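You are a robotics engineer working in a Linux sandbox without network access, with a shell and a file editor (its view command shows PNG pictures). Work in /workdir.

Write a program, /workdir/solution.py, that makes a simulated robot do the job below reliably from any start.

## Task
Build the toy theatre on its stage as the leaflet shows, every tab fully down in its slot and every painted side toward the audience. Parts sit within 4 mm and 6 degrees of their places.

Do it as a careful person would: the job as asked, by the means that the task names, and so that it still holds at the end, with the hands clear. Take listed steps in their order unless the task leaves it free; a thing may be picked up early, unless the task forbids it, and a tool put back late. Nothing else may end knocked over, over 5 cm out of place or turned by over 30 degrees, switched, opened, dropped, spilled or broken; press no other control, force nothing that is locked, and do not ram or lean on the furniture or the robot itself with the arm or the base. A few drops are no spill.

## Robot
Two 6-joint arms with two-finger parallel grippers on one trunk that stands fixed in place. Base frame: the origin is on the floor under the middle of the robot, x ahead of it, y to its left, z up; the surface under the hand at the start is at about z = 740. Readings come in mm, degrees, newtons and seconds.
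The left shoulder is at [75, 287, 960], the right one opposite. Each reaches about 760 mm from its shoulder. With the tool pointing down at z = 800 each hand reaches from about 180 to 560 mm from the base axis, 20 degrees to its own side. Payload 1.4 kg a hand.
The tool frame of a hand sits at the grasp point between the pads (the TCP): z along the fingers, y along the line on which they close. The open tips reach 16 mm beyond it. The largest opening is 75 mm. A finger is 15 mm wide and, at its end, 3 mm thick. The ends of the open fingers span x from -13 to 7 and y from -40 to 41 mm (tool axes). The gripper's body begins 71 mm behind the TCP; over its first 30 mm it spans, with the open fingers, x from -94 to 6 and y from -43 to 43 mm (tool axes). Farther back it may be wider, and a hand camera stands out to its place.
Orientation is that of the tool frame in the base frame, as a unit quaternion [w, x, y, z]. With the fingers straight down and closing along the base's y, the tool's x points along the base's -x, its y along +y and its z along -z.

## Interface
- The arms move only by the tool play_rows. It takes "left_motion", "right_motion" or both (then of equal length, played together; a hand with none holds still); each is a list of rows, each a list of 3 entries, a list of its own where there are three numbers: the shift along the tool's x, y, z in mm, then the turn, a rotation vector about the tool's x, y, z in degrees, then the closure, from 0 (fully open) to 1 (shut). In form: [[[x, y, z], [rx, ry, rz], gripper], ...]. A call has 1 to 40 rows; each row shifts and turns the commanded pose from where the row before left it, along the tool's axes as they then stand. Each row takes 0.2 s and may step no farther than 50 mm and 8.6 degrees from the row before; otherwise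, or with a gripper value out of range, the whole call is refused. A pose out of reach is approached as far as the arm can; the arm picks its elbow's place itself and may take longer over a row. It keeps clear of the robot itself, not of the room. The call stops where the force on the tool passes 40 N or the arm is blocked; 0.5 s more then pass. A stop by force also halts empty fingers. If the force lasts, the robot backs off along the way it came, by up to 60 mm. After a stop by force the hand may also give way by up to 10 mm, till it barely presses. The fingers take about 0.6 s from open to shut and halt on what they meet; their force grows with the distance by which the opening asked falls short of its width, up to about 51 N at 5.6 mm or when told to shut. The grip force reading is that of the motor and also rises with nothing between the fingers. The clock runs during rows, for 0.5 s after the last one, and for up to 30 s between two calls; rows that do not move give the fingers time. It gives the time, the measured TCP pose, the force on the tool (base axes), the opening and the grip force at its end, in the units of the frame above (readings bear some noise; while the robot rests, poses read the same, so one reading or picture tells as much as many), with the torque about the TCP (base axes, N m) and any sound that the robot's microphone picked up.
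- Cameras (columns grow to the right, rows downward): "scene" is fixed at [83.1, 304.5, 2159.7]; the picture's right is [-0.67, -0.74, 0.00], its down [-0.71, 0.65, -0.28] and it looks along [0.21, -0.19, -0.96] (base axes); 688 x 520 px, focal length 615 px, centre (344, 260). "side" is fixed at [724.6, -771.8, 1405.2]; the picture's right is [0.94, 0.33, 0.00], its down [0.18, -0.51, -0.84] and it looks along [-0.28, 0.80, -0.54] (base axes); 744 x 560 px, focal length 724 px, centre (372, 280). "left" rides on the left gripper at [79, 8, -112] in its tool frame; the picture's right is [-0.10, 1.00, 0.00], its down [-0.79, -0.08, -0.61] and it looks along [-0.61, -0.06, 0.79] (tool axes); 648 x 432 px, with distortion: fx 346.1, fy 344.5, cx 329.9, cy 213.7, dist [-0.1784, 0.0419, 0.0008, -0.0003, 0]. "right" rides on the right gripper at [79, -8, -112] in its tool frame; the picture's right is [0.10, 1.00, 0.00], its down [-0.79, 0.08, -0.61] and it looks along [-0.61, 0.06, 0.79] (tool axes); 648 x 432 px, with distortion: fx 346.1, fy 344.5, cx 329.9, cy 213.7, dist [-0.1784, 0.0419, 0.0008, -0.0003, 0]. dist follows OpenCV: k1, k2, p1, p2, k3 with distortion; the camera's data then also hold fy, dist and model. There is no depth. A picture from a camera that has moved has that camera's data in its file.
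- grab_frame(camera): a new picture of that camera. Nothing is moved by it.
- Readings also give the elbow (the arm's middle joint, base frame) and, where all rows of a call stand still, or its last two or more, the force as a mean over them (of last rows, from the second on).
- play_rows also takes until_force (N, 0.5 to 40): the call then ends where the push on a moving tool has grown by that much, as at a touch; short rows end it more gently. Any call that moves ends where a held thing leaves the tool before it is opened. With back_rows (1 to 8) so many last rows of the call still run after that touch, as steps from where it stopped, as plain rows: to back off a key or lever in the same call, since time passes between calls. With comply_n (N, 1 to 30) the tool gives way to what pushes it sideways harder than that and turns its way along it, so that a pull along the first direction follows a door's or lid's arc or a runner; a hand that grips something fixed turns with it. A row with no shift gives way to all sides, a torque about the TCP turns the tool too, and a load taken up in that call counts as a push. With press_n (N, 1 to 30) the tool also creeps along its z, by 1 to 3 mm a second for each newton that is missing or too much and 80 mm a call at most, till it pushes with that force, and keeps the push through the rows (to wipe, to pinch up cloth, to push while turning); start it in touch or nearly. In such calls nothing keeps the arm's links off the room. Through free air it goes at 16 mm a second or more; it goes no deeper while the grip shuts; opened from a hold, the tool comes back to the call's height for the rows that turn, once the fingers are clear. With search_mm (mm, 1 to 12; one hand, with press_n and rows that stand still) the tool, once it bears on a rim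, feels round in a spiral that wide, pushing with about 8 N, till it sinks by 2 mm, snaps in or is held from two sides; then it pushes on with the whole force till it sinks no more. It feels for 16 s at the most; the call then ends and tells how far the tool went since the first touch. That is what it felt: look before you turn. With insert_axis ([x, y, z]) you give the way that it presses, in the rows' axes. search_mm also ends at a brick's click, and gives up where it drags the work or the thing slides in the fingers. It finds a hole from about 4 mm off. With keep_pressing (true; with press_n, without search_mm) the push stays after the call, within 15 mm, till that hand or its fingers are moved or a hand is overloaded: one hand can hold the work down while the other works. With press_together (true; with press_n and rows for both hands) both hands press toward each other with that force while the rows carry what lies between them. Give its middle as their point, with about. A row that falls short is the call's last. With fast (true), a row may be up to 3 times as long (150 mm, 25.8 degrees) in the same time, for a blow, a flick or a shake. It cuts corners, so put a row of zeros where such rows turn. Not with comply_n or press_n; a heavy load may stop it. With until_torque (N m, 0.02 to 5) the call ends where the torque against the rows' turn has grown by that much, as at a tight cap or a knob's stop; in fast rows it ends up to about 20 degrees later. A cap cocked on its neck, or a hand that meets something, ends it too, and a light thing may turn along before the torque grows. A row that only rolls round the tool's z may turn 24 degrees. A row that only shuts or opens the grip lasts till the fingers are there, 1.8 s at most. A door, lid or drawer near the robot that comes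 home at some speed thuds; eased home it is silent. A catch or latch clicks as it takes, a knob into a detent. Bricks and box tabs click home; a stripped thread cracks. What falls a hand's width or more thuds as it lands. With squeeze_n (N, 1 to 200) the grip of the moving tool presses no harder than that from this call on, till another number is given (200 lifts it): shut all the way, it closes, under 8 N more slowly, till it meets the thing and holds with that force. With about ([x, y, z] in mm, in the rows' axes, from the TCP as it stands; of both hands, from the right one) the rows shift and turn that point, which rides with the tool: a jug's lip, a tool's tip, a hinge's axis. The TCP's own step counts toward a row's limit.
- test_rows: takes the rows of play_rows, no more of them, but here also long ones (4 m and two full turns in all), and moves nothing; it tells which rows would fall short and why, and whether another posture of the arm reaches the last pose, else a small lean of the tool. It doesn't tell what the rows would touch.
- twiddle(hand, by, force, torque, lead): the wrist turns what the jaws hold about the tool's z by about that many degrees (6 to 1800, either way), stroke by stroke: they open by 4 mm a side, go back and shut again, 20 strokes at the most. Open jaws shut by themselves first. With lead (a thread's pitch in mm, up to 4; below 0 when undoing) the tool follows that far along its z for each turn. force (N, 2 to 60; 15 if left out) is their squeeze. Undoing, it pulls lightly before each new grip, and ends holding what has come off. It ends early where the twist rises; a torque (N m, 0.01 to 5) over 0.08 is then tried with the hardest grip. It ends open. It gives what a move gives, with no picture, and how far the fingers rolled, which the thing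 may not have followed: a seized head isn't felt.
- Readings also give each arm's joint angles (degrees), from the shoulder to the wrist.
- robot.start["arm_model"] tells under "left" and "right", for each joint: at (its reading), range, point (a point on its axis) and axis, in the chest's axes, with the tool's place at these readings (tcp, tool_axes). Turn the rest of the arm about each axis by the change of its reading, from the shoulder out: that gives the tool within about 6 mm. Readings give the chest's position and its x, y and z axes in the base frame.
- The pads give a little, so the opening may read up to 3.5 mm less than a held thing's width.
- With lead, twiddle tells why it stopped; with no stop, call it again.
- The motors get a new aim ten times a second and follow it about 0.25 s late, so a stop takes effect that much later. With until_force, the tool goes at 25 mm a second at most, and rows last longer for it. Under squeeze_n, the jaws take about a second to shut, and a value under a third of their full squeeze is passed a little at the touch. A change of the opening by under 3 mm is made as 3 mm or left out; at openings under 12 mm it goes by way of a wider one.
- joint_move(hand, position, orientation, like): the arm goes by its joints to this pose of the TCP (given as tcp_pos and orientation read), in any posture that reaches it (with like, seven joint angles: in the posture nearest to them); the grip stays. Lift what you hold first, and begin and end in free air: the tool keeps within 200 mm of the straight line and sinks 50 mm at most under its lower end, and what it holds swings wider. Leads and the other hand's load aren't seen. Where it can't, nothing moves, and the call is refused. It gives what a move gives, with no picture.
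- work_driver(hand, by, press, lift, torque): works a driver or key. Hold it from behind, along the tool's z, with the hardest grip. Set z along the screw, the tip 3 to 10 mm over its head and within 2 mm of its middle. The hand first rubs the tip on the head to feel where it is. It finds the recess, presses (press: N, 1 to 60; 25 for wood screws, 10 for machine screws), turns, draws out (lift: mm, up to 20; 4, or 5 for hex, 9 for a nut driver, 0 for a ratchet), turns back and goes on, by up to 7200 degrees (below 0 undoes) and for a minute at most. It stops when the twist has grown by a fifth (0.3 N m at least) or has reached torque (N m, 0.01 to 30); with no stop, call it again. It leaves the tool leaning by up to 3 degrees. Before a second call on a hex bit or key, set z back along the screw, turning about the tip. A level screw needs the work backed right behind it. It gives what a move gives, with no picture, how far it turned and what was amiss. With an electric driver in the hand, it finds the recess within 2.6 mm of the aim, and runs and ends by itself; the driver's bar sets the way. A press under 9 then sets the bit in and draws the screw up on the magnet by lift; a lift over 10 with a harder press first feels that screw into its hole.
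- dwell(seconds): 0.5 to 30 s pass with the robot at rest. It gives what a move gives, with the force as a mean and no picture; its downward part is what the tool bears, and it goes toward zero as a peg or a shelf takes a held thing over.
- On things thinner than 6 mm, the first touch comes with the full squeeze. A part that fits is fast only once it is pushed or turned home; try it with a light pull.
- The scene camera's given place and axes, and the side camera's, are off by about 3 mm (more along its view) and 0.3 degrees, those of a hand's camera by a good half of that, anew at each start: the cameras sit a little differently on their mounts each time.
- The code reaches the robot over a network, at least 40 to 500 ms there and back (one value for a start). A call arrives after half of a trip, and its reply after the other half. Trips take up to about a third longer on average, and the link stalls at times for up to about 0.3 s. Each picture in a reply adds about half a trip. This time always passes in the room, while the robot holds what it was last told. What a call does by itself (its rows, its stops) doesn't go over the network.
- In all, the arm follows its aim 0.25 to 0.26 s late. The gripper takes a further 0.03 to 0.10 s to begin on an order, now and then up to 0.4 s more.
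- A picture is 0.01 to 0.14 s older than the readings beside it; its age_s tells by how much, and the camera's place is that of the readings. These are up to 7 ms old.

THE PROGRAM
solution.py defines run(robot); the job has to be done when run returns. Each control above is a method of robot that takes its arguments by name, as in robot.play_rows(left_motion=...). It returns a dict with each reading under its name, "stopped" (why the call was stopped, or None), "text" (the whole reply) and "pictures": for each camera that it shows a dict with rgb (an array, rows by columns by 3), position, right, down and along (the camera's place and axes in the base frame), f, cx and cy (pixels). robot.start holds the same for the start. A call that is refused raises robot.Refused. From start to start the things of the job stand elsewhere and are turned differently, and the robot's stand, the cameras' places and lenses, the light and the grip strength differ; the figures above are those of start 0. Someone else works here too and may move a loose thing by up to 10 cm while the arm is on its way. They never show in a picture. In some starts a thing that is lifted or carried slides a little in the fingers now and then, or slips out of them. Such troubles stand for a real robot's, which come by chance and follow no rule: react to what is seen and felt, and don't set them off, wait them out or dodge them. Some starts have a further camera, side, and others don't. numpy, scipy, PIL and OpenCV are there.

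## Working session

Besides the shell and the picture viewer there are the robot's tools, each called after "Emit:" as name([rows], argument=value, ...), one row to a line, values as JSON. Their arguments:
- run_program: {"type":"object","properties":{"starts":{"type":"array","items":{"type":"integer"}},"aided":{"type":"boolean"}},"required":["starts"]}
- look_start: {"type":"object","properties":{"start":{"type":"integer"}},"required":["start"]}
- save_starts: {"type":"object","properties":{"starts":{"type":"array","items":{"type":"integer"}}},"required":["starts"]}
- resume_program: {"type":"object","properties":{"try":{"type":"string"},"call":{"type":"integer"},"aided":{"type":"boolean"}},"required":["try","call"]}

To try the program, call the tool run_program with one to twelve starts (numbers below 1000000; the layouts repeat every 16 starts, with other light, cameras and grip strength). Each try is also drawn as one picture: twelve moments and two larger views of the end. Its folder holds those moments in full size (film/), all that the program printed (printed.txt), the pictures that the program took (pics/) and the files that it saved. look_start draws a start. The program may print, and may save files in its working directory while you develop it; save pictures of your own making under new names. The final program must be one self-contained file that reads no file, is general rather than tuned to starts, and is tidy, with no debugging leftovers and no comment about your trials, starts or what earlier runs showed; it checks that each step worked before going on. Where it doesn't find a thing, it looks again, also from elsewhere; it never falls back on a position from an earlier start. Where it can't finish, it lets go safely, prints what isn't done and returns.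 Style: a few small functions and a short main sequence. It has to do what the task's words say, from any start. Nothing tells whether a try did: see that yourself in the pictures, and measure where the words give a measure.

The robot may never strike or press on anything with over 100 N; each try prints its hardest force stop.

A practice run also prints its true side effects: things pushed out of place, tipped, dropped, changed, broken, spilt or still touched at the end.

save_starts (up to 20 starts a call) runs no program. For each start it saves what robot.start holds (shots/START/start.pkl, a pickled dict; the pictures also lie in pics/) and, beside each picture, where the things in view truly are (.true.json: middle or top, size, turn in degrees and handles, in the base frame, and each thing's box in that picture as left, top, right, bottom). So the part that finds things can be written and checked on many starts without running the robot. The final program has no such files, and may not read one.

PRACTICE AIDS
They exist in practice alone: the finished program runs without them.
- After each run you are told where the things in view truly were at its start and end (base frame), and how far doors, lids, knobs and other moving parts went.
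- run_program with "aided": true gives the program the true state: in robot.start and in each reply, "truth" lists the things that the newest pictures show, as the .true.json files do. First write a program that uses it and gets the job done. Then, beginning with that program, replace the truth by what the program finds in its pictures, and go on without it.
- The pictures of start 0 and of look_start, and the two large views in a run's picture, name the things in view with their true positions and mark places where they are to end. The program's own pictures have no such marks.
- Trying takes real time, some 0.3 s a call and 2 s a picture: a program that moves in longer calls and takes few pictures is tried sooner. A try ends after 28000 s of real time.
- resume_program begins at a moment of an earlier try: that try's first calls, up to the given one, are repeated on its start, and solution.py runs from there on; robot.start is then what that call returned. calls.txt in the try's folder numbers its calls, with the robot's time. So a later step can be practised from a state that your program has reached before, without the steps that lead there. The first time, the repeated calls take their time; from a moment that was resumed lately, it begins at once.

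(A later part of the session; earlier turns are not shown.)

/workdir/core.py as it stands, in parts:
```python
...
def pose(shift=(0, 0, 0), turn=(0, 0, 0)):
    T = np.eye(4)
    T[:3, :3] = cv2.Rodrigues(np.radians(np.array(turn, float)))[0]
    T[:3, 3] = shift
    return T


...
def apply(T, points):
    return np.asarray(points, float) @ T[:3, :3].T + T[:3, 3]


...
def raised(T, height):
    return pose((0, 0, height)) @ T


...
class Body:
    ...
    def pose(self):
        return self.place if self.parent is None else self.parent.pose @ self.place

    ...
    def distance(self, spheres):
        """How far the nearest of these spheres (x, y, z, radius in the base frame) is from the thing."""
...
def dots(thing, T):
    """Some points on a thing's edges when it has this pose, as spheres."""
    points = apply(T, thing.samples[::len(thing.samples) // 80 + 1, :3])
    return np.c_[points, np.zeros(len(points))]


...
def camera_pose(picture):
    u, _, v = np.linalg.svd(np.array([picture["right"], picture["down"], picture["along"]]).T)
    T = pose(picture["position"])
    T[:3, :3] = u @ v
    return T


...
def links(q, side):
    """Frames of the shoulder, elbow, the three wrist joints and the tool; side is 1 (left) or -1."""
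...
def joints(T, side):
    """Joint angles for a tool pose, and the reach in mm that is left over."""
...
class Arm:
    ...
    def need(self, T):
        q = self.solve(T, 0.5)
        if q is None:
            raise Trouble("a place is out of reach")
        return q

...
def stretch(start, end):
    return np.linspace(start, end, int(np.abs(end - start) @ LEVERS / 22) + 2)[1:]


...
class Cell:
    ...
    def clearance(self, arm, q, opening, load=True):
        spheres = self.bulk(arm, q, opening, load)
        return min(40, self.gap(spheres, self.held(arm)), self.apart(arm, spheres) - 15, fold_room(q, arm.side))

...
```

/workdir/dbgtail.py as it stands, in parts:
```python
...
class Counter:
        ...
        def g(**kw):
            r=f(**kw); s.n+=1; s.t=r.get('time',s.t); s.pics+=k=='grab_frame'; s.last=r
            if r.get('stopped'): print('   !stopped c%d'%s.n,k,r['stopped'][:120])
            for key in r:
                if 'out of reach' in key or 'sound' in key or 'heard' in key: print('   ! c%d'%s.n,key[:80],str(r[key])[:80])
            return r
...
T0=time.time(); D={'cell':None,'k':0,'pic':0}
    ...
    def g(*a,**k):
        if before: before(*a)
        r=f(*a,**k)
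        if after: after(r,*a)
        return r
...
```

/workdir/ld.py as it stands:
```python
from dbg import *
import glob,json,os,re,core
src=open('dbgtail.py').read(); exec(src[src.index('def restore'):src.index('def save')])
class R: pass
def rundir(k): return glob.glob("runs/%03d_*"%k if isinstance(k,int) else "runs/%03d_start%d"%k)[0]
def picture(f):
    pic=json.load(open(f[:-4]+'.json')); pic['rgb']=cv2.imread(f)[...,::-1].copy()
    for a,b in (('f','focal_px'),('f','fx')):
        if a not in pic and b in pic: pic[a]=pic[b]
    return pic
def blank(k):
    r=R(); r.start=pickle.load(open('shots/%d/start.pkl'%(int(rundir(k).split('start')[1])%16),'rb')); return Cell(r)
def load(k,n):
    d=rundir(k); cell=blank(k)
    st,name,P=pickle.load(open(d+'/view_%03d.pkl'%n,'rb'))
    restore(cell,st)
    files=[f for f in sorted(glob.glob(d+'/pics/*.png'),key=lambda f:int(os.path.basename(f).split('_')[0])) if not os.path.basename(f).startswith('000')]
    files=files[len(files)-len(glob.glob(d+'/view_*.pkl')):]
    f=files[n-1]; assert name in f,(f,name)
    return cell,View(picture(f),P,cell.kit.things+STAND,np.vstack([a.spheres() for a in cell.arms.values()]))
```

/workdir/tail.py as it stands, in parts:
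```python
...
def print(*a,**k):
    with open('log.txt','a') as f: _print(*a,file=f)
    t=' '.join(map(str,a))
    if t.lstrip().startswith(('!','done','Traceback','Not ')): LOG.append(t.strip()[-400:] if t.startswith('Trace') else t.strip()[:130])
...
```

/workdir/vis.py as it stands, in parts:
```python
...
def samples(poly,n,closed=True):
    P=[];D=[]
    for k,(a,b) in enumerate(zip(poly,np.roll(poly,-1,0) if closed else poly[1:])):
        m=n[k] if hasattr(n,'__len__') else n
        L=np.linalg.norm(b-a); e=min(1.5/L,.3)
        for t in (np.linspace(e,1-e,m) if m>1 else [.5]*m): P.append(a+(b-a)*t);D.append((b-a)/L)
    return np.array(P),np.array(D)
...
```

```bash
cd /workdir; cat > t70.py <<'E'
from ld import *
cell,v=load((22,44),83); kit=cell.kit; arm=cell.arms[1]; part=kit.parts['pink house']; g=kit.parts['gondola']
j=json.load(open('runs/024_start44/pics/451_left.json')); C=camera_pose(j)
eye0=inv(links(np.array(cell.robot.start['left_joint angles'])[JOINTS],1)[-1])@camera_pose(cell.robot.start['pictures']['left'])
q0=joints(C@inv(eye0),1)[0]+arm.offsets; T0=links(q0,1)[-1]; print('now',T0[:3,3],(T0@part.place@part.middle)[:3,3],q0)
holder,slot=part.goal; T1=raised(holder.pose@slot,34)@inv(part.place); q1=arm.need(T1); print('end',T1[:3,3],q1,len(stretch(q0,q1)))
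for q in [q0,*stretch(q0,q1)]:
    P=links(q,1)[-1]@part.place; p=apply(P,part.samples[:,:3])
    print((P@part.middle)[:3,3],'dense %.1f'%g.distance(np.c_[p,np.zeros(len(p))]),'dots %.1f'%g.distance(dots(part,P)),'clear %.1f'%cell.clearance(arm,q,29))
E
python3 t70.py
```

```text
now [460.61  84.36 927.64] [461.05  78.87 904.87] [ 25.86  39.54  62.33  78.42  97.42 110.78]
end [498.    47.34 881.85] [ 22.65  47.27  62.66  65.76  81.18 116.17] 10
[461.05  78.87 904.87] dense 24.3 dots 24.8 clear 17.1
[464.9   74.01 899.96] dense 17.6 dots 18.0 clear 18.0
[468.74  69.26 895.18] dense 12.2 dots 12.4 clear 12.4
[472.57  64.62 890.53] dense 8.8 dots 8.9 clear 8.9
[476.38  60.09 886.01] dense 8.4 dots 8.6 clear 8.6
[480.16  55.68 881.62] dense 10.3 dots 10.4 clear 10.4
[483.93  51.4  877.37] dense 13.6 dots 13.8 clear 8.4
[487.66  47.24 873.24] dense 16.7 dots 16.8 clear 5.4
[491.37  43.21 869.24] dense 19.6 dots 19.6 clear 4.8
[495.04  39.31 865.36] dense 22.4 dots 23.4 clear 5.4
[498.66  35.55 861.61] dense 25.5 dots 27.0 clear 11.0
```

View /workdir/runs/024_start44/pics/454_side.png

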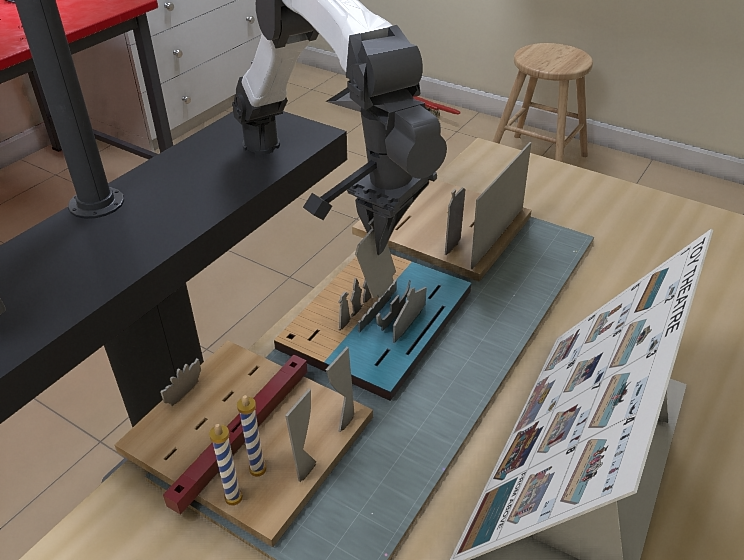

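```bash
cd /workdir; wc -l src/*.py; cat src/a_geo.py src/b_world.py
```

```text
   70 src/a_geo.py
  223 src/b_world.py
  204 src/c_vision.py
   86 src/d_kin.py
  124 src/e_arm.py
  144 src/f_cell.py
  165 src/g_survey.py
  142 src/h_plan.py
  144 src/i_work.py
  127 src/j_move.py
   28 src/k_main.py
 1457 total
"""Builds the toy theatre. Lengths are in mm, angles in degrees, poses are 4 x 4 matrices."""
import contextlib
import itertools

import cv2
import numpy as np
from numpy.linalg import inv, norm
from scipy.optimize import least_squares
from scipy.sparse.csgraph import dijkstra
from scipy.spatial.distance import cdist
from scipy.spatial.transform import Rotation


class Trouble(Exception):
    """A step did not work."""


# ---------------------------------------------------------------- geometry

def pose(shift=(0, 0, 0), turn=(0, 0, 0)):
    T = np.eye(4)
    T[:3, :3] = cv2.Rodrigues(np.radians(np.array(turn, float)))[0]
    T[:3, 3] = shift
    return T


def twist(T):
    return np.r_[T[:3, 3], Rotation.from_matrix(T[:3, :3]).as_rotvec(degrees=True)]


def apply(T, points):
    return np.asarray(points, float) @ T[:3, :3].T + T[:3, 3]


def unit(v):
    return v / (norm(v, axis=-1, keepdims=True) + 1e-12)


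def raised(T, height):
    return pose((0, 0, height)) @ T


def levelled(T, z):
    """The pose at this height, tipped till the axis of it that is nearly vertical is so."""
    tip = np.degrees(np.cross(T[:3, :3] @ np.rint(T[2, :3]), (0, 0, 1)))
    return pose((T[0, 3], T[1, 3], z), tip) @ pose(-T[:3, 3]) @ T


def pose_grid(spans, steps):
    """All poses whose six coordinates lie within +-spans, a step apart."""
    axes = [np.arange(-int(span / step), int(span / step) + 1) * step for span, step in zip(spans, steps)]
    x = np.stack(np.meshgrid(*axes), -1).reshape(-1, 6)
    grid = np.tile(np.eye(4), (len(x), 1, 1))
    grid[:, :3, :3] = Rotation.from_rotvec(x[:, 3:], degrees=True).as_matrix()
    grid[:, :3, 3] = x[:, :3]
    return grid


def turn_x(a):
    return pose(turn=(a, 0, 0))


def turn_y(a):
    return pose(turn=(0, a, 0))


def turn_z(a):
    return pose(turn=(0, 0, a))


# ---------------------------------------------------------------- the kit
# Frames of the kit: x away from the audience, y to its left, z up. A board's origin is the middle of
# its top; a part's origin is the middle of the line where its tab begins.

STAGE_TOP, RACK_TOP, MAT_TOP = 771.0, 766.0, 749.0
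TAB, PEG, CARD, MOUTH = 12.0, 9.0, 3.0, 2.5
COLUMN_TOP, BEAM = 126.0, (22.0, 264.0, 24.0)
FIELD = 170


def mirrored(outline):
    return [(-y, z) for y, z in outline[::-1]]


def symmetric(half):
    return half + mirrored([point for point in half if point[0]])


HOUSE = [(28, 0), (28, 103), (30, 103), (21, 113), (-12, 113), (-12.5, 118), (-10, 125), (-22, 125), (-20, 118),
         (-21, 113), (-30, 103), (-28, 103), (-28, 0)]
CURTAIN = [(17.5, 0), (17.5, 124), (-27.1, 124), (-24.8, 111), (-20.8, 97), (-14.8, 82), (-6.8, 66), (1.7, 48),
           (-17.5, 0)]
# name: outline (y, z) above the tab, tab length, rack, place in the rack, place on the stage, points to pinch
CARDS = {
    "bridge": (symmetric([(50, 0), (50, 35.5), (10, 53.5), (10, 65), (0, 70.3)]), 60, 1, (0, 50), (58, 0),
               [(0, 50), (25, 32), (-25, 32), (38, 22), (-38, 22)]),
    "wave": (symmetric([(57, 0)] + [(y, 18 + 4 * abs(np.sin(y * np.pi / 16))) for y in (57, *range(52, -1, -4))]), 70, 1,
             (-110, 42), (2, 0), [(y, 16) for y in (8, -8, 24, -24, 40, -40)]),
    "gondola": ([(36, 0), (36, 10.5), (42, 15), (46, 23), (50, 38), (46, 28), (40, 22), (30, 19.3), (13.5, 18.3),
                 (13.5, 34), (-10, 34), (-10, 18.3), (-28, 20), (-36, 24), (-41, 31), (-43.5, 42), (-51, 42), (-51, 29),
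                 (-47, 22), (-42, 14), (-36, 10.3), (-36, 0)], 50, 1, (-55, -52), (30, 0), [(2, 23), (2, 28)]),
    "harlequin": (symmetric([(14.3, 0), (14.3, 4), (8.4, 4), (8.4, 23), (14.7, 34.5), (8.6, 43), (8.5, 45.5), (5.3, 47),
                             (5.7, 54), (10.5, 54.3), (11.7, 61.5), (0, 59.7)]), 18, -1, (-55, -28), (-26, 54),
                  [(0, 44), (0, 36)]),
    "lady": (symmetric([(14.3, 0), (13.6, 12), (12, 19), (9, 25), (14.6, 33.7), (8.4, 43), (8.3, 45), (5.3, 47),
                        (5.8, 52.5), (7, 57), (5, 61.5), (0, 63)]), 18, -1, (-55, -84), (-26, 18), [(0, 44), (0, 36)]),
    "clown": (symmetric([(14.3, 0), (14.3, 4), (9, 4), (9, 23), (10.3, 24), (10.5, 27.5), (14.7, 34.5), (9.3, 42),
                         (9, 45.5), (5.5, 47.5), (6.3, 54), (0, 69)]), 18, -1, (-55, 84), (-26, -18),
              [(0, 44), (0, 36)]),
    "doctor": (symmetric([(14.3, 0), (14.3, 4), (13, 4), (8.6, 45), (5.5, 47), (5.8, 54), (11.7, 54), (11.7, 57.5),
                          (6.3, 57.5), (6.3, 63.7)]), 18, -1, (-55, 28), (-26, -54), [(0, 44), (0, 36)]),
    "orange house": (HOUSE, 36, 1, (55, -70), (58, 84), [(0, 100), (14, 96), (-14, 96), (14, 75), (-14, 75)]),
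    "pink house": (mirrored(HOUSE), 36, 1, (55, 20), (58, -84), [(0, 100), (14, 96), (-14, 96), (14, 75), (-14, 75)]),
    "backdrop": (symmetric([(108, 0), (108, 138)]), 120, 1, (110, 0), (86, 0),
                 [(y, 126) for y in range(-90, 91, 15)] + [(92, 90), (-92, 90)]),
    "left curtain": (CURTAIN, 24, -1, (110, 75), (-54, 96.6), [(-4, 108), (2, 90)]),
    "right curtain": (mirrored(CURTAIN), 24, -1, (110, -15), (-54, -96.6), [(4, 108), (-2, 90)]),
    "crest": (symmetric([(25, 0), (25, 5), (29, 9), (35.2, 16), (35.2, 38), (27, 35.5), (17, 34), (15, 45), (11, 44),
                         (5, 36), (3, 44), (0, 48)]), 36, -1, (-110, 0), (0, 0), [(0, 27), (18, 23), (-18, 23)]),
}
# name: place in the right rack, place on the stage
COLUMNS = {"left column": ((55, -45), (-82, 116)), "right column": ((55, -92), (-82, -116))}


def prism(base, lift, smooth):
    """Faces (corners, group) of a polygon drawn out along its normal; smooth sides form one group."""
    base = np.array(base, float)
    top = base + lift
    sides = [(np.array([base[i - 1], base[i], top[i], top[i - 1]]), 2 if smooth else 2 + i) for i in range(len(base))]
    return [(base[::-1], 0), (top, 1)] + sides


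def rectangle(x, y, length, width, z=0.0):
    return np.array([(x + i * length / 2, y + j * width / 2, z) for i, j in ((1, -1), (1, 1), (-1, 1), (-1, -1))])


def board(length, width, height):
    return prism(rectangle(0, 0, length, width, -height), (0, 0, height), False)


class Body:
    """A rigid thing, placed in the base frame or on its parent (a board or an arm)."""
    SLOT = 9

    def __init__(self, name, faces, place, spacing=4):
        self.name, self.place, self.parent, self.first, self.pivot, self.spacing = name, place, None, place, pose(), spacing
        self.faces, self.samples, self.slots, self.field = [], np.zeros((0, 10)), [], None
        self.add(faces)
        corners = np.vstack([face[0] for face in faces])
        self.low, self.high = corners.min(0), corners.max(0)
        self.middle, self.seat = pose((self.low + self.high) / 2), None

    def add(self, faces, spacing=None):
        """Keeps the faces, and samples of their edges: point, direction, inward direction, group."""
        for corners, group in faces:
            following = np.roll(corners, -1, 0)
            normal = unit(np.cross(corners, following).sum(0))
            self.faces.append((corners, normal, group))
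            for a, b in zip(corners, following):
                count, along = int(norm(b - a) / (spacing or self.spacing) + 0.2), unit(b - a)
                rows = [np.r_[a + (b - a) * (i + 0.5) / count, along, np.cross(normal, along), group] for i in range(count)]
                self.samples = np.vstack([self.samples] + rows)

    def cut(self, x, y, thickness, length):
        self.add([(rectangle(x, y, thickness + MOUTH, length + MOUTH, self.high[2] + 0.05), self.SLOT)])
        self.slots.append((pose((x, y, self.high[2])), thickness, length))

    @property
    def pose(self):
        return self.place if self.parent is None else self.parent.pose @ self.place

    @property
    def base(self):
        """The board under the thing, or else the thing itself."""
        return self.parent.base if isinstance(self.parent, Body) else self

    def put(self, parent, place, pivot=np.eye(4)):
        """The pivot is the frame, in the thing's own, about which it may shift and turn in its new place."""
        self.parent, self.place, self.pivot = parent, place, pivot

    def distance(self, spheres):
        """How far the nearest of these spheres (x, y, z, radius in the base frame) is from the thing."""
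        local = apply(inv(self.pose), spheres[:, :3])
        gap = np.abs(local - self.middle[:3, 3]) - (self.high - self.low) / 2
        distance = norm(np.maximum(gap, 0), axis=1) + np.minimum(gap.max(1), 0)
        if self.field is not None:
            y, z = np.clip(np.rint(local[:, 1:] + FIELD), 0, 2 * FIELD - 1).astype(int).T
            distance = np.maximum(distance, np.hypot(np.maximum(gap[:, 0], 0), self.field[z, y]))
        return (distance - spheres[:, 3]).min()


def dots(thing, T):
    """Some points on a thing's edges when it has this pose, as spheres."""
    points = apply(T, thing.samples[::len(thing.samples) // 80 + 1, :3])
    return np.c_[points, np.zeros(len(points))]


def make_card(name, outline, tab, pinches):
    bare = symmetric([(-tab / 2, 0), (-tab / 2, 2.5 - TAB), (2.5 - tab / 2, -TAB)])
    outline = outline + bare
    card = Body(name, prism([(-CARD / 2, y, z) for y, z in outline], (CARD, 0, 0), True), pose(), 2 if tab < 20 else 3)
    card.add([(np.array([(-CARD / 2 - 0.05, y, z) for y, z in bare[::-1]]), 3)], 1.5)
    outside = cv2.fillPoly(np.ones((2 * FIELD, 2 * FIELD), np.uint8), [np.rint(np.array(outline) + FIELD).astype(np.int32)], 0)
    card.field = cv2.distanceTransform(outside, cv2.DIST_L2, 5)
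    card.thickness, card.tab, card.depth = CARD, (CARD, tab), TAB
    card.holds = [pose((0, y, z)) for y, z in pinches]
    return card


def make_column(name):
    ring = np.array([(np.cos(a), np.sin(a), 0) for a in np.arange(16) * np.pi / 8])
    faces = []
    for radius, z, height in ((4, -TAB + 2, TAB - 2), (10.7, 0, 5), (9.1, 5, 115), (10.7, 120, 6), (3.5, COLUMN_TOP, PEG)):
        faces += [(corners, 2) for corners, _ in prism(ring * radius + (0, 0, z), (0, 0, height), True)]
    column = Body(name, faces, pose())
    column.thickness, column.tab, column.depth = 21, (8, 8), TAB
    column.holds = [pose((0, 0, 105), (0, 0, facing)) for facing in range(0, 180, 30)]
    return column


def make_beam():
    """The beam has its origin in the middle of its underside, and its pattern on the face toward -x."""
    width, length, height = BEAM
    beam = Body("beam", [(corners, 2) for corners, _ in prism(rectangle(0, 0, width, length), (0, 0, height), True)], pose())
    beam.add([(apply(turn_y(-90), rectangle(height / 2, 0, height - 4.2, length - 4.2, width / 2 + 0.05)), Body.SLOT)])
    beam.cut(0, 0, CARD, CARDS["crest"][1])
    for y in (116, -116):
        beam.cut(0, y, 6.6, 6.6)
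    beam.thickness, beam.tab, beam.depth = height, (width, 232), PEG
    beam.holds = [beam.middle @ turn_y(side) @ pose((0, y, 5)) for side in (0, 90, 180, 270) for y in (0, 30, -30)]
    return beam


STAND = [Body("shelf", board(235, 830, 40), pose((55, 0, 897))), Body("mast", board(90, 90, 700), pose((-30, 0, 1600)))]


class Kit:
    """Where all the things of the job are believed to be."""

    def __init__(self):
        self.stage = Body("stage", board(200, 270, 18.6), pose())
        self.stage.add([(rectangle(44.9, 0, 110.2, 270, 0.02), 8)])
        bordered = (self.stage.samples[:, 0] < -99.9) & (self.stage.samples[:, 9] != 1)
        self.stage.samples = self.stage.samples[~bordered]
        self.racks = {1: Body("left rack", board(256, 224, 16.6), pose()), -1: Body("right rack", board(256, 224, 16.6), pose())}
        self.boards, self.beam = [self.stage, *self.racks.values()], make_beam()
        self.parts = {"beam": self.beam}
        for name, (outline, tab, side, stock, goal, pinches) in CARDS.items():
            self.stock(make_card(name, outline, tab, pinches), self.racks[side], stock, goal)
        for name, (stock, goal) in COLUMNS.items():
            self.stock(make_column(name), self.racks[-1], stock, goal)
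        self.things = self.boards + list(self.parts.values())

    def stock(self, part, rack, stock, goal):
        self.parts[part.name] = part
        part.put(rack, pose((*stock, 0)))
        rack.cut(*stock, *part.tab)
        if part.name != "crest":
            self.stage.cut(*goal, *part.tab)
        holder = self.beam if part.name == "crest" else self.stage
        part.goal = holder, holder.slots[0 if holder is self.beam else -1][0]

    def goal(self, part):
        """The holder and the place on it where a part belongs; the beam's follows the columns' pegs."""
        if part is not self.beam:
            return part.goal
        left, right = [apply(self.parts[name].place, (0, 0, COLUMN_TOP / 2)) for name in COLUMNS]
        turn = np.degrees(np.arctan2(right[0] - left[0], left[1] - right[1]))
        return self.stage, pose((*(left + right)[:2] / 2, COLUMN_TOP), (0, 0, turn))

    def lying(self, middle):
        """The beam's pose when laid along the y axis of this level pose, on the same face as now."""
        under = [thing.place[2, 3] for thing in self.boards if thing.distance(np.r_[middle[:2, 3], 760, 0][None]) < 0]
        attitude = pose()
        attitude[:3, :3] = np.rint(inv(self.stage.first) @ self.beam.place)[:3, :3]
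        return levelled(middle, max(under + [MAT_TOP]) + BEAM[2] / 2) @ attitude @ inv(self.beam.middle)

    def lay_beam(self, T):
        self.beam.put(None, T, inv(T) @ pose((T @ self.beam.middle)[:3, 3]))
        self.beam.first = T

    def lay_out(self, stage_pose):
        """Places the stage, and the racks and the beam where they usually lie beside it."""
        self.stage.place, self.beam.place = stage_pose, stage_pose @ pose((-150, 0, MAT_TOP - STAGE_TOP))
        for side, rack in self.racks.items():
            rack.place = stage_pose @ pose((-25, 282 * side, RACK_TOP - STAGE_TOP))
        for thing in self.boards + [self.beam]:
            thing.first = thing.place
        self.table = Body("table", board(1000, 1600, 40), stage_pose @ pose((270, 0, MAT_TOP - STAGE_TOP)))
        leaflet = Body("leaflet", board(40, 900, 280), stage_pose @ pose((170, 0, -40), (0, 25, 0)) @ pose((0, 0, 320)))
        self.room = [self.table, leaflet, *STAND]
```

```bash
cd /workdir; cat src/c_vision.py src/d_kin.py
```

```text
# ---------------------------------------------------------------- seeing

HIDDEN = -1


def camera_pose(picture):
    u, _, v = np.linalg.svd(np.array([picture["right"], picture["down"], picture["along"]]).T)
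    T = pose(picture["position"])
    T[:3, :3] = u @ v
    return T


def clip_near(corners, near=15.0):
    kept = []
    for a, b in zip(np.roll(corners, 1, 0), corners):
        if (a[2] < near) != (b[2] < near):
            kept.append(a + (b - a) * (near - a[2]) / (b[2] - a[2]))
        if b[2] >= near:
            kept.append(b)
    return np.array(kept)


class View:
    """An undistorted picture, with the pose of its camera and the robot (as spheres) at that moment."""

    def __init__(self, picture, camera, things, spheres):
        self.pose, self.things, self.spheres = camera, things, spheres
        rgb, self.f = picture["rgb"], picture["f"]
        lens = np.array(picture.get("dist", np.zeros(5)), float)
        self.size = (np.array(rgb.shape[1::-1]) * (1.3 if lens.any() else 1)).astype(int)
        self.centre = self.size / 2
        given = np.array([[self.f, 0, picture["cx"]], [0, picture.get("fy", self.f), picture["cy"]], [0, 0, 1]])
        plain = np.array([[self.f, 0, self.centre[0]], [0, self.f, self.centre[1]], [0, 0, 1]])
        u, v = cv2.initUndistortRectifyMap(given, lens, None, plain, tuple(self.size), cv2.CV_32FC1)
        self.image = cv2.remap(rgb.astype(np.float32), u, v, cv2.INTER_CUBIC, borderMode=cv2.BORDER_REPLICATE)
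        self.outside = (u < 2) | (v < 2) | (u > rgb.shape[1] - 3) | (v > rgb.shape[0] - 3)

    def project(self, local):
        return local[..., :2] / np.maximum(local[..., 2:], 1) * self.f + self.centre

    def lookup(self, table, pixels):
        u, v = np.moveaxis(np.clip(np.rint(pixels), 0, self.size - 1).astype(int), -1, 0)
        return table[v, u]

    def colours(self, points):
        """Red, green and blue at these points of the base frame."""
        return np.moveaxis(self.lookup(self.image, self.project(apply(inv(self.pose), points))), -1, 0).clip(0) + 8

    def robot_nearness(self):
        """1 / depth of the robot in each pixel."""
        nearness = np.zeros(self.outside.shape, np.float32)
        local = apply(inv(self.pose), self.spheres[:, :3])
        for i in np.argsort(-local[:, 2]):
            radius, (u, v) = max(self.spheres[i, 3], 5), self.project(local[i])
            if local[i, 2] > max(radius, 30) and abs(u) + abs(v) < 4000:
                cv2.circle(nearness, (int(u), int(v)), int(self.f * radius / local[i, 2]), 1 / (local[i, 2] - 4), -1)
        return nearness

    def render(self):
        """Which face of which thing each pixel should show."""
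        nearness = self.robot_nearness()
        labels = np.where(nearness > 0, HIDDEN, 0).astype(np.int16)
        for index, thing in enumerate(self.things):
            T = inv(self.pose) @ thing.pose
            for corners, normal, group in thing.faces:
                corners, normal = apply(T, corners), T[:3, :3] @ normal
                if normal @ corners[0] < -1e-6 and corners[:, 2].max() > 15:
                    self.draw(corners, normal / (normal @ corners[0]), 10 * index + group + 1, labels, nearness)
        labels[self.outside] = HIDDEN
        labels[[0, -1]] = labels[:, [0, -1]] = HIDDEN
        return labels

    def draw(self, corners, plane, label, labels, nearness):
        pixels = self.project(corners if corners[:, 2].min() > 15 else clip_near(corners))
        low, high = np.clip([pixels.min(0), pixels.max(0) + 2], 0, self.size).astype(int)
        if (high > low).all():
            window = np.s_[low[1]:high[1], low[0]:high[0]]
            inside = cv2.fillPoly(np.zeros((high - low)[::-1], np.uint8), [((pixels - low) * 16).astype(np.int32)], 1, shift=4)
            u, v = [(np.arange(low[i], high[i]) - self.centre[i]) / self.f * plane[i] for i in (0, 1)]
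            near = np.clip(u + v[:, None] + plane[2], 1 / corners[:, 2].max(), 1 / max(corners[:, 2].min(), 15))
            front = (inside > 0) & (near.astype(np.float32) > nearness[window])
            labels[window][front], nearness[window][front] = label, near[front]

    def outward(self, T, samples):
        """Pixels of edge samples, and the directions in the picture that lead out of their faces."""
        pixels, ahead, inner = [self.project(apply(T, samples[:, :3] + 0.2 * step))
                                for step in (0, samples[:, 3:6], samples[:, 6:9])]
        normals = unit(ahead - pixels) @ [[0, 1], [-1, 0]]
        return pixels, normals * np.sign(((pixels - inner) * normals).sum(1))[:, None]

    def edges(self, body):
        """The clear edge samples of a body and of what stands on it, in its frame, each with a weight."""
        labels, found = self.render(), []
        for index, thing in enumerate(self.things):
            if body in (thing, thing.parent):
                T = inv(self.pose) @ thing.pose
                pixels, normals = self.outward(T, thing.samples)
                a, b, c, d = [self.lookup(labels, pixels + k * normals) for k in (-2.2, -1.0, 1.4, 2.6)]
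                clear = (b == 10 * index + thing.samples[:, 9] + 1) & (a == b) & (b != c) & (c == d) & (c != HIDDEN)
                samples = thing.samples[clear & (apply(T, thing.samples[:, :3])[:, 2] > 30)]
                S = pose() if thing is body else thing.place
                points = apply(S, samples[:, :3])
                weights = np.ones(len(points)) if thing is body else 0.3 / (1 + np.abs(points[:, 2]) / 15) ** 2
                found.append(np.c_[points, samples[:, 3:6] @ S[:3, :3].T, samples[:, 6:9] @ S[:3, :3].T, samples[:, 9], weights])
        return np.vstack(found)

    def measure(self, T, samples, reach):
        """Where the picture has an edge near each sample: pixels, normals, and whether there is one."""
        pixels, normals = self.outward(T, samples)
        across = np.arange(-reach - 1.5, reach + 1.6, 0.5)
        spots = pixels[:, None] + across[:, None] * normals[:, None]
        along = (normals @ [[0, 1], [-1, 0]])[:, None]
        profile = sum(cv2.remap(self.image, (spots + k * along).astype(np.float32), None, cv2.INTER_CUBIC) for k in (-1, 0, 1)) / 3
        step, offsets = profile[:, 3:] - profile[:, :-3], (across[3:] + across[:-3]) / 2
        strength = np.where(samples[:, 9:10] == Body.SLOT, step.sum(2) / 1.73, norm(step, axis=2))
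        best = np.clip((strength * np.exp(-0.5 * (offsets / reach) ** 2)).argmax(1), 1, len(offsets) - 2)
        a, b, c = [strength[np.arange(len(best)), best + k] for k in (-1, 0, 1)]
        offset = offsets[best] + 0.5 * np.clip(0.5 * (a - c) / np.minimum(a - 2 * b + c, -1e-3), -1, 1)
        return pixels + offset[:, None] * normals, normals, b > 4 + 0.06 * profile.mean((1, 2))

    def scores(self, body, grid, blur):
        """How well the body's edges lie on those of the picture after each of a grid of moves."""
        samples = self.edges(body)
        samples = samples[::len(samples) // 400 + 1]
        image = cv2.GaussianBlur(np.log(np.maximum(self.image, 0) + 25), (0, 0), 0.8)
        du, dv = cv2.Sobel(image, -1, 1, 0, scale=1 / 8), cv2.Sobel(image, -1, 0, 1, scale=1 / 8)
        uu, uv, vv = [(a * b).sum(2) for a, b in ((du, du), (du, dv), (dv, dv))]
        usable = ~self.outside & (self.robot_nearness() < 1 / 150)
        T = inv(self.pose) @ body.pose
        normals = self.outward(T, samples)[1]
        sectors = np.rint(np.arctan2(normals[:, 1], normals[:, 0]) / (np.pi / 8)).astype(int) % 8
        moves, scores = (T @ grid).astype(np.float32), np.zeros(len(grid))
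        for sector in np.unique(sectors):
            c, s = np.cos(sector * np.pi / 4), np.sin(sector * np.pi / 4)
            response = np.maximum(float(c) * (uu - vv) + float(2 * s) * uv, 0) / (uu + vv + 0.0015)
            response = cv2.GaussianBlur(response ** 2, (0, 0), blur)
            response = (response - cv2.blur(response, (21, 21))) * usable
            for sample in samples[sectors == sector]:
                local = moves[:, :3, :3] @ sample[:3].astype(np.float32) + moves[:, :3, 3]
                scores += self.lookup(response, self.project(local)) * np.sqrt(sample[10])
        return scores


def search(views, body, grid, blur=1.2, count=3):
    """Some distinct places, each a move of the grid away, where the body fits the views; the best comes first."""
    grid = body.pivot @ grid @ inv(body.pivot)
    scores, corners, found = sum(view.scores(body, grid, blur) for view in views), grid[:, :3] @ np.r_[body.low, 1], []
    for _ in range(count):
        found.append(body.place @ grid[scores.argmax()])
        scores[norm(corners - corners[scores.argmax()], axis=1) < 2.5] = -np.inf
    return found


class Fit:
    """Moves a body till its edges lie on those in the views; spread says how far it may go about its pivot."""

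    def __init__(self, views, body, spread):
        start = body.place @ body.pivot
        for reaches in ((5, 3.5), (2.5, 2, 2)):
            edges = [(view, view.edges(body)) for view in views]
            for reach in reaches:
                seen = [(view, samples, *view.measure(inv(view.pose) @ body.pose, samples, reach))
                        for view, samples in edges if len(samples)]
                for _ in range(4):
                    self.step(body, seen, reach / 5, twist(inv(start) @ body.place @ body.pivot), np.array(spread, float))
        self.place = body.place

    def step(self, body, seen, tolerance, off, spread):
        H, g = np.diag(spread ** -2), off / spread ** 2
        self.count, total = 0, 1e-6
        for view, samples, pixels, normals, found in seen:
            T, points = inv(view.pose) @ body.pose @ body.pivot, apply(inv(body.pivot), samples[:, :3])
            local = apply(T, points)
            misses = ((view.project(local) - pixels) * normals).sum(1)
            pull = np.c_[normals, -(normals * local[:, :2]).sum(1) / local[:, 2]] * (view.f / local[:, 2:]) @ T[:3, :3]
            J = np.c_[pull, np.radians(np.cross(points, pull))]
            weights = found * samples[:, 10] / (tolerance ** 2 + misses ** 2) / 4
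            H, g = H + J.T * weights @ J, g + J.T @ (weights * misses)
            self.count += samples[found & (np.abs(misses) < 0.8), 10].sum()
            total += samples[:, 10].sum()
        move = -np.linalg.solve(H, g)
        body.place = body.place @ body.pivot @ pose(move[:3], move[3:]) @ inv(body.pivot)
        self.share, self.doubt = self.count / total, np.sqrt(np.diag(inv(H)))
        self.merit = 0.7 * self.count - 0.4 * total


def find(views, body, spread, searches, needed, enough=1.0):
    """Fits a body to the views from its believed place, then from ever wider searches till enough of its edges agree."""
    before, best = body.place, None
    for grid in [None] + searches:
        body.place = before
        for body.place in [before] if grid is None else search(views, body, grid):
            fit = Fit(views, body, spread)
            fit.merit += sum(view.scores(body, pose()[None], 0.6)[0] for view in views) + 4 * (grid is None)
            best = fit if best is None or fit.merit > best.merit else best
        if best.count > needed and best.share > (enough if grid is None else enough - 0.15):
            break
    if best.count < needed or best.share < 0.5:
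        body.place = before
        raise Trouble(f"the {body.name} is not seen where it should be")
    body.place = best.place
    return best


# ---------------------------------------------------------------- the arms' geometry

JOINTS = [0, 1, 3, 4, 5, 6]
UPPER_ARM, FOREARM, WRIST, HAND = 264.0, (-60.0, 0, 245.0), 74.0, (44.0, 0, 166.3)
OPENING = 75.0
DOWN = turn_y(180)


def links(q, side):
    """Frames of the shoulder, elbow, the three wrist joints and the tool; side is 1 (left) or -1."""
    shoulder = pose((60, 300 * side, 960), (0, 0, -side * q[0])) @ pose((20, 0, 0), (0, q[1], 0))
    elbow = shoulder @ pose((0, 0, UPPER_ARM), (0, q[2], 0))
    pitch = elbow @ pose(FOREARM, (0, q[3], 0))
    yaw = pitch @ pose((0, 0, WRIST), (side * (90 - q[4]), 0, 0))
    return shoulder, elbow, pitch, yaw, yaw @ turn_z(-side * q[5]) @ pose(HAND)


def joints(T, side):
    """Joint angles for a tool pose, and the reach in mm that is left over."""
    R = T[:3, :3]
    wrist = T[:3, 3] - R @ HAND - (60, 300 * side, 960)
    heading = np.arctan2(wrist[1], wrist[0])
    c, s = np.cos(heading), np.sin(heading)
    R = np.array([[c, s, 0], [-s, c, 0], [0, 0, 1]]) @ R
    pitch = np.arctan2(R[0, 2], R[2, 2]) % (2 * np.pi)
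    c, s = np.cos(pitch), np.sin(pitch)
    roll = np.arctan2(s * R[2, 1] - c * R[0, 1], c * R[0, 0] - s * R[2, 0])
    out, up = np.hypot(wrist[0], wrist[1]) - 20 - WRIST * s, wrist[2] - WRIST * c
    span, forearm = np.hypot(out, up), np.hypot(FOREARM[0], FOREARM[2])
    bend = np.arccos(min(1, max(-1, (span ** 2 - UPPER_ARM ** 2 - forearm ** 2) / (2 * UPPER_ARM * forearm))))
    shoulder = np.arctan2(out, up) - np.arctan2(forearm * np.sin(bend), UPPER_ARM + forearm * np.cos(bend))
    elbow = bend + np.arctan2(-FOREARM[0], FOREARM[2])
    q = [-side * heading, shoulder, elbow, pitch - shoulder - elbow, np.pi / 2 + side * np.arcsin(R[1, 2]), -side * roll]
    return np.degrees(q), UPPER_ARM + forearm - span


def finger_points():
    """Points on the inner and outer faces of a finger whose pad lies in the plane y = 0."""
    points = []
    for z in (16, 8, 0, -9, -18, -27, -36, -45, -54):
        back = np.interp(-z, (-16, 37, 54), (-5, -55, -92))
        thick = np.interp(-z, (-16, 13, 50), (2.6, 7.6, 24.5))
        for x in np.linspace(7, back, int((7 - back) / 10) + 2):
            points += [(x, y, z, 0) for y in np.linspace(max(0, -z / 16), thick, int(thick / 12) + 2)]
    return np.array(points)


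FINGER = finger_points()
HAND_BODY = np.array([(x, y, -74, 13) for x in range(-86, -5, 16) for y in (-30, -15, 0, 15, 30)] + [(-82, 0, -96, 16)]
                     + [(-44, 0, z, 30) for z in range(-105, -181, -25)] + [(x, 0, -122, 8) for x in range(-5, 70, 10)]
                     + [(86, y, -120, 16) for y in (-11, 0, 11)], float)


def moved(T, spheres):
    return np.c_[apply(T, spheres[:, :3]), spheres[:, 3]]


def hand_spheres(opening):
    finger = FINGER + (0, opening / 2, 0, 0)
    carriages = [(x, y * (opening / 2 + 14), -62, 10) for x in range(-83, 0, 16) for y in (1, -1)]
    return np.vstack([finger, finger * (1, -1, 1, 1), carriages, HAND_BODY])


def limb(start, end):
    return np.c_[np.linspace(start, end, 7), np.full(7, 38)]


def between(these, those):
    """The gap between two sets of spheres."""
    return (cdist(these[:, :3], those[:, :3]) - these[:, 3:] - those[:, 3]).min()


def fold_room(q, side):
    """How far the hand is from coming too near its own upper arm."""
    shoulder, elbow, _, _, tool = links(q, side)
    return between(moved(tool, HAND_BODY), limb(apply(shoulder, (0, 0, -40)), elbow[:3, 3])) - 10


def arm_spheres(q, side, opening):
    """The arm as spheres (x, y, z, radius) in the base frame."""
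    shoulder, elbow, pitch, _, tool = links(q, side)
    limbs = limb(apply(shoulder, (0, 0, 70)), elbow[:3, 3]), limb(apply(elbow, (-60, 0, 0)), pitch[:3, 3])
    motor = np.array([(-50, 0, WRIST, 32), (-72, 0, WRIST, 34), (-45, 0, 40, 25)], float)
    return np.vstack([moved(tool, hand_spheres(opening)), moved(pitch, motor), *limbs])
```

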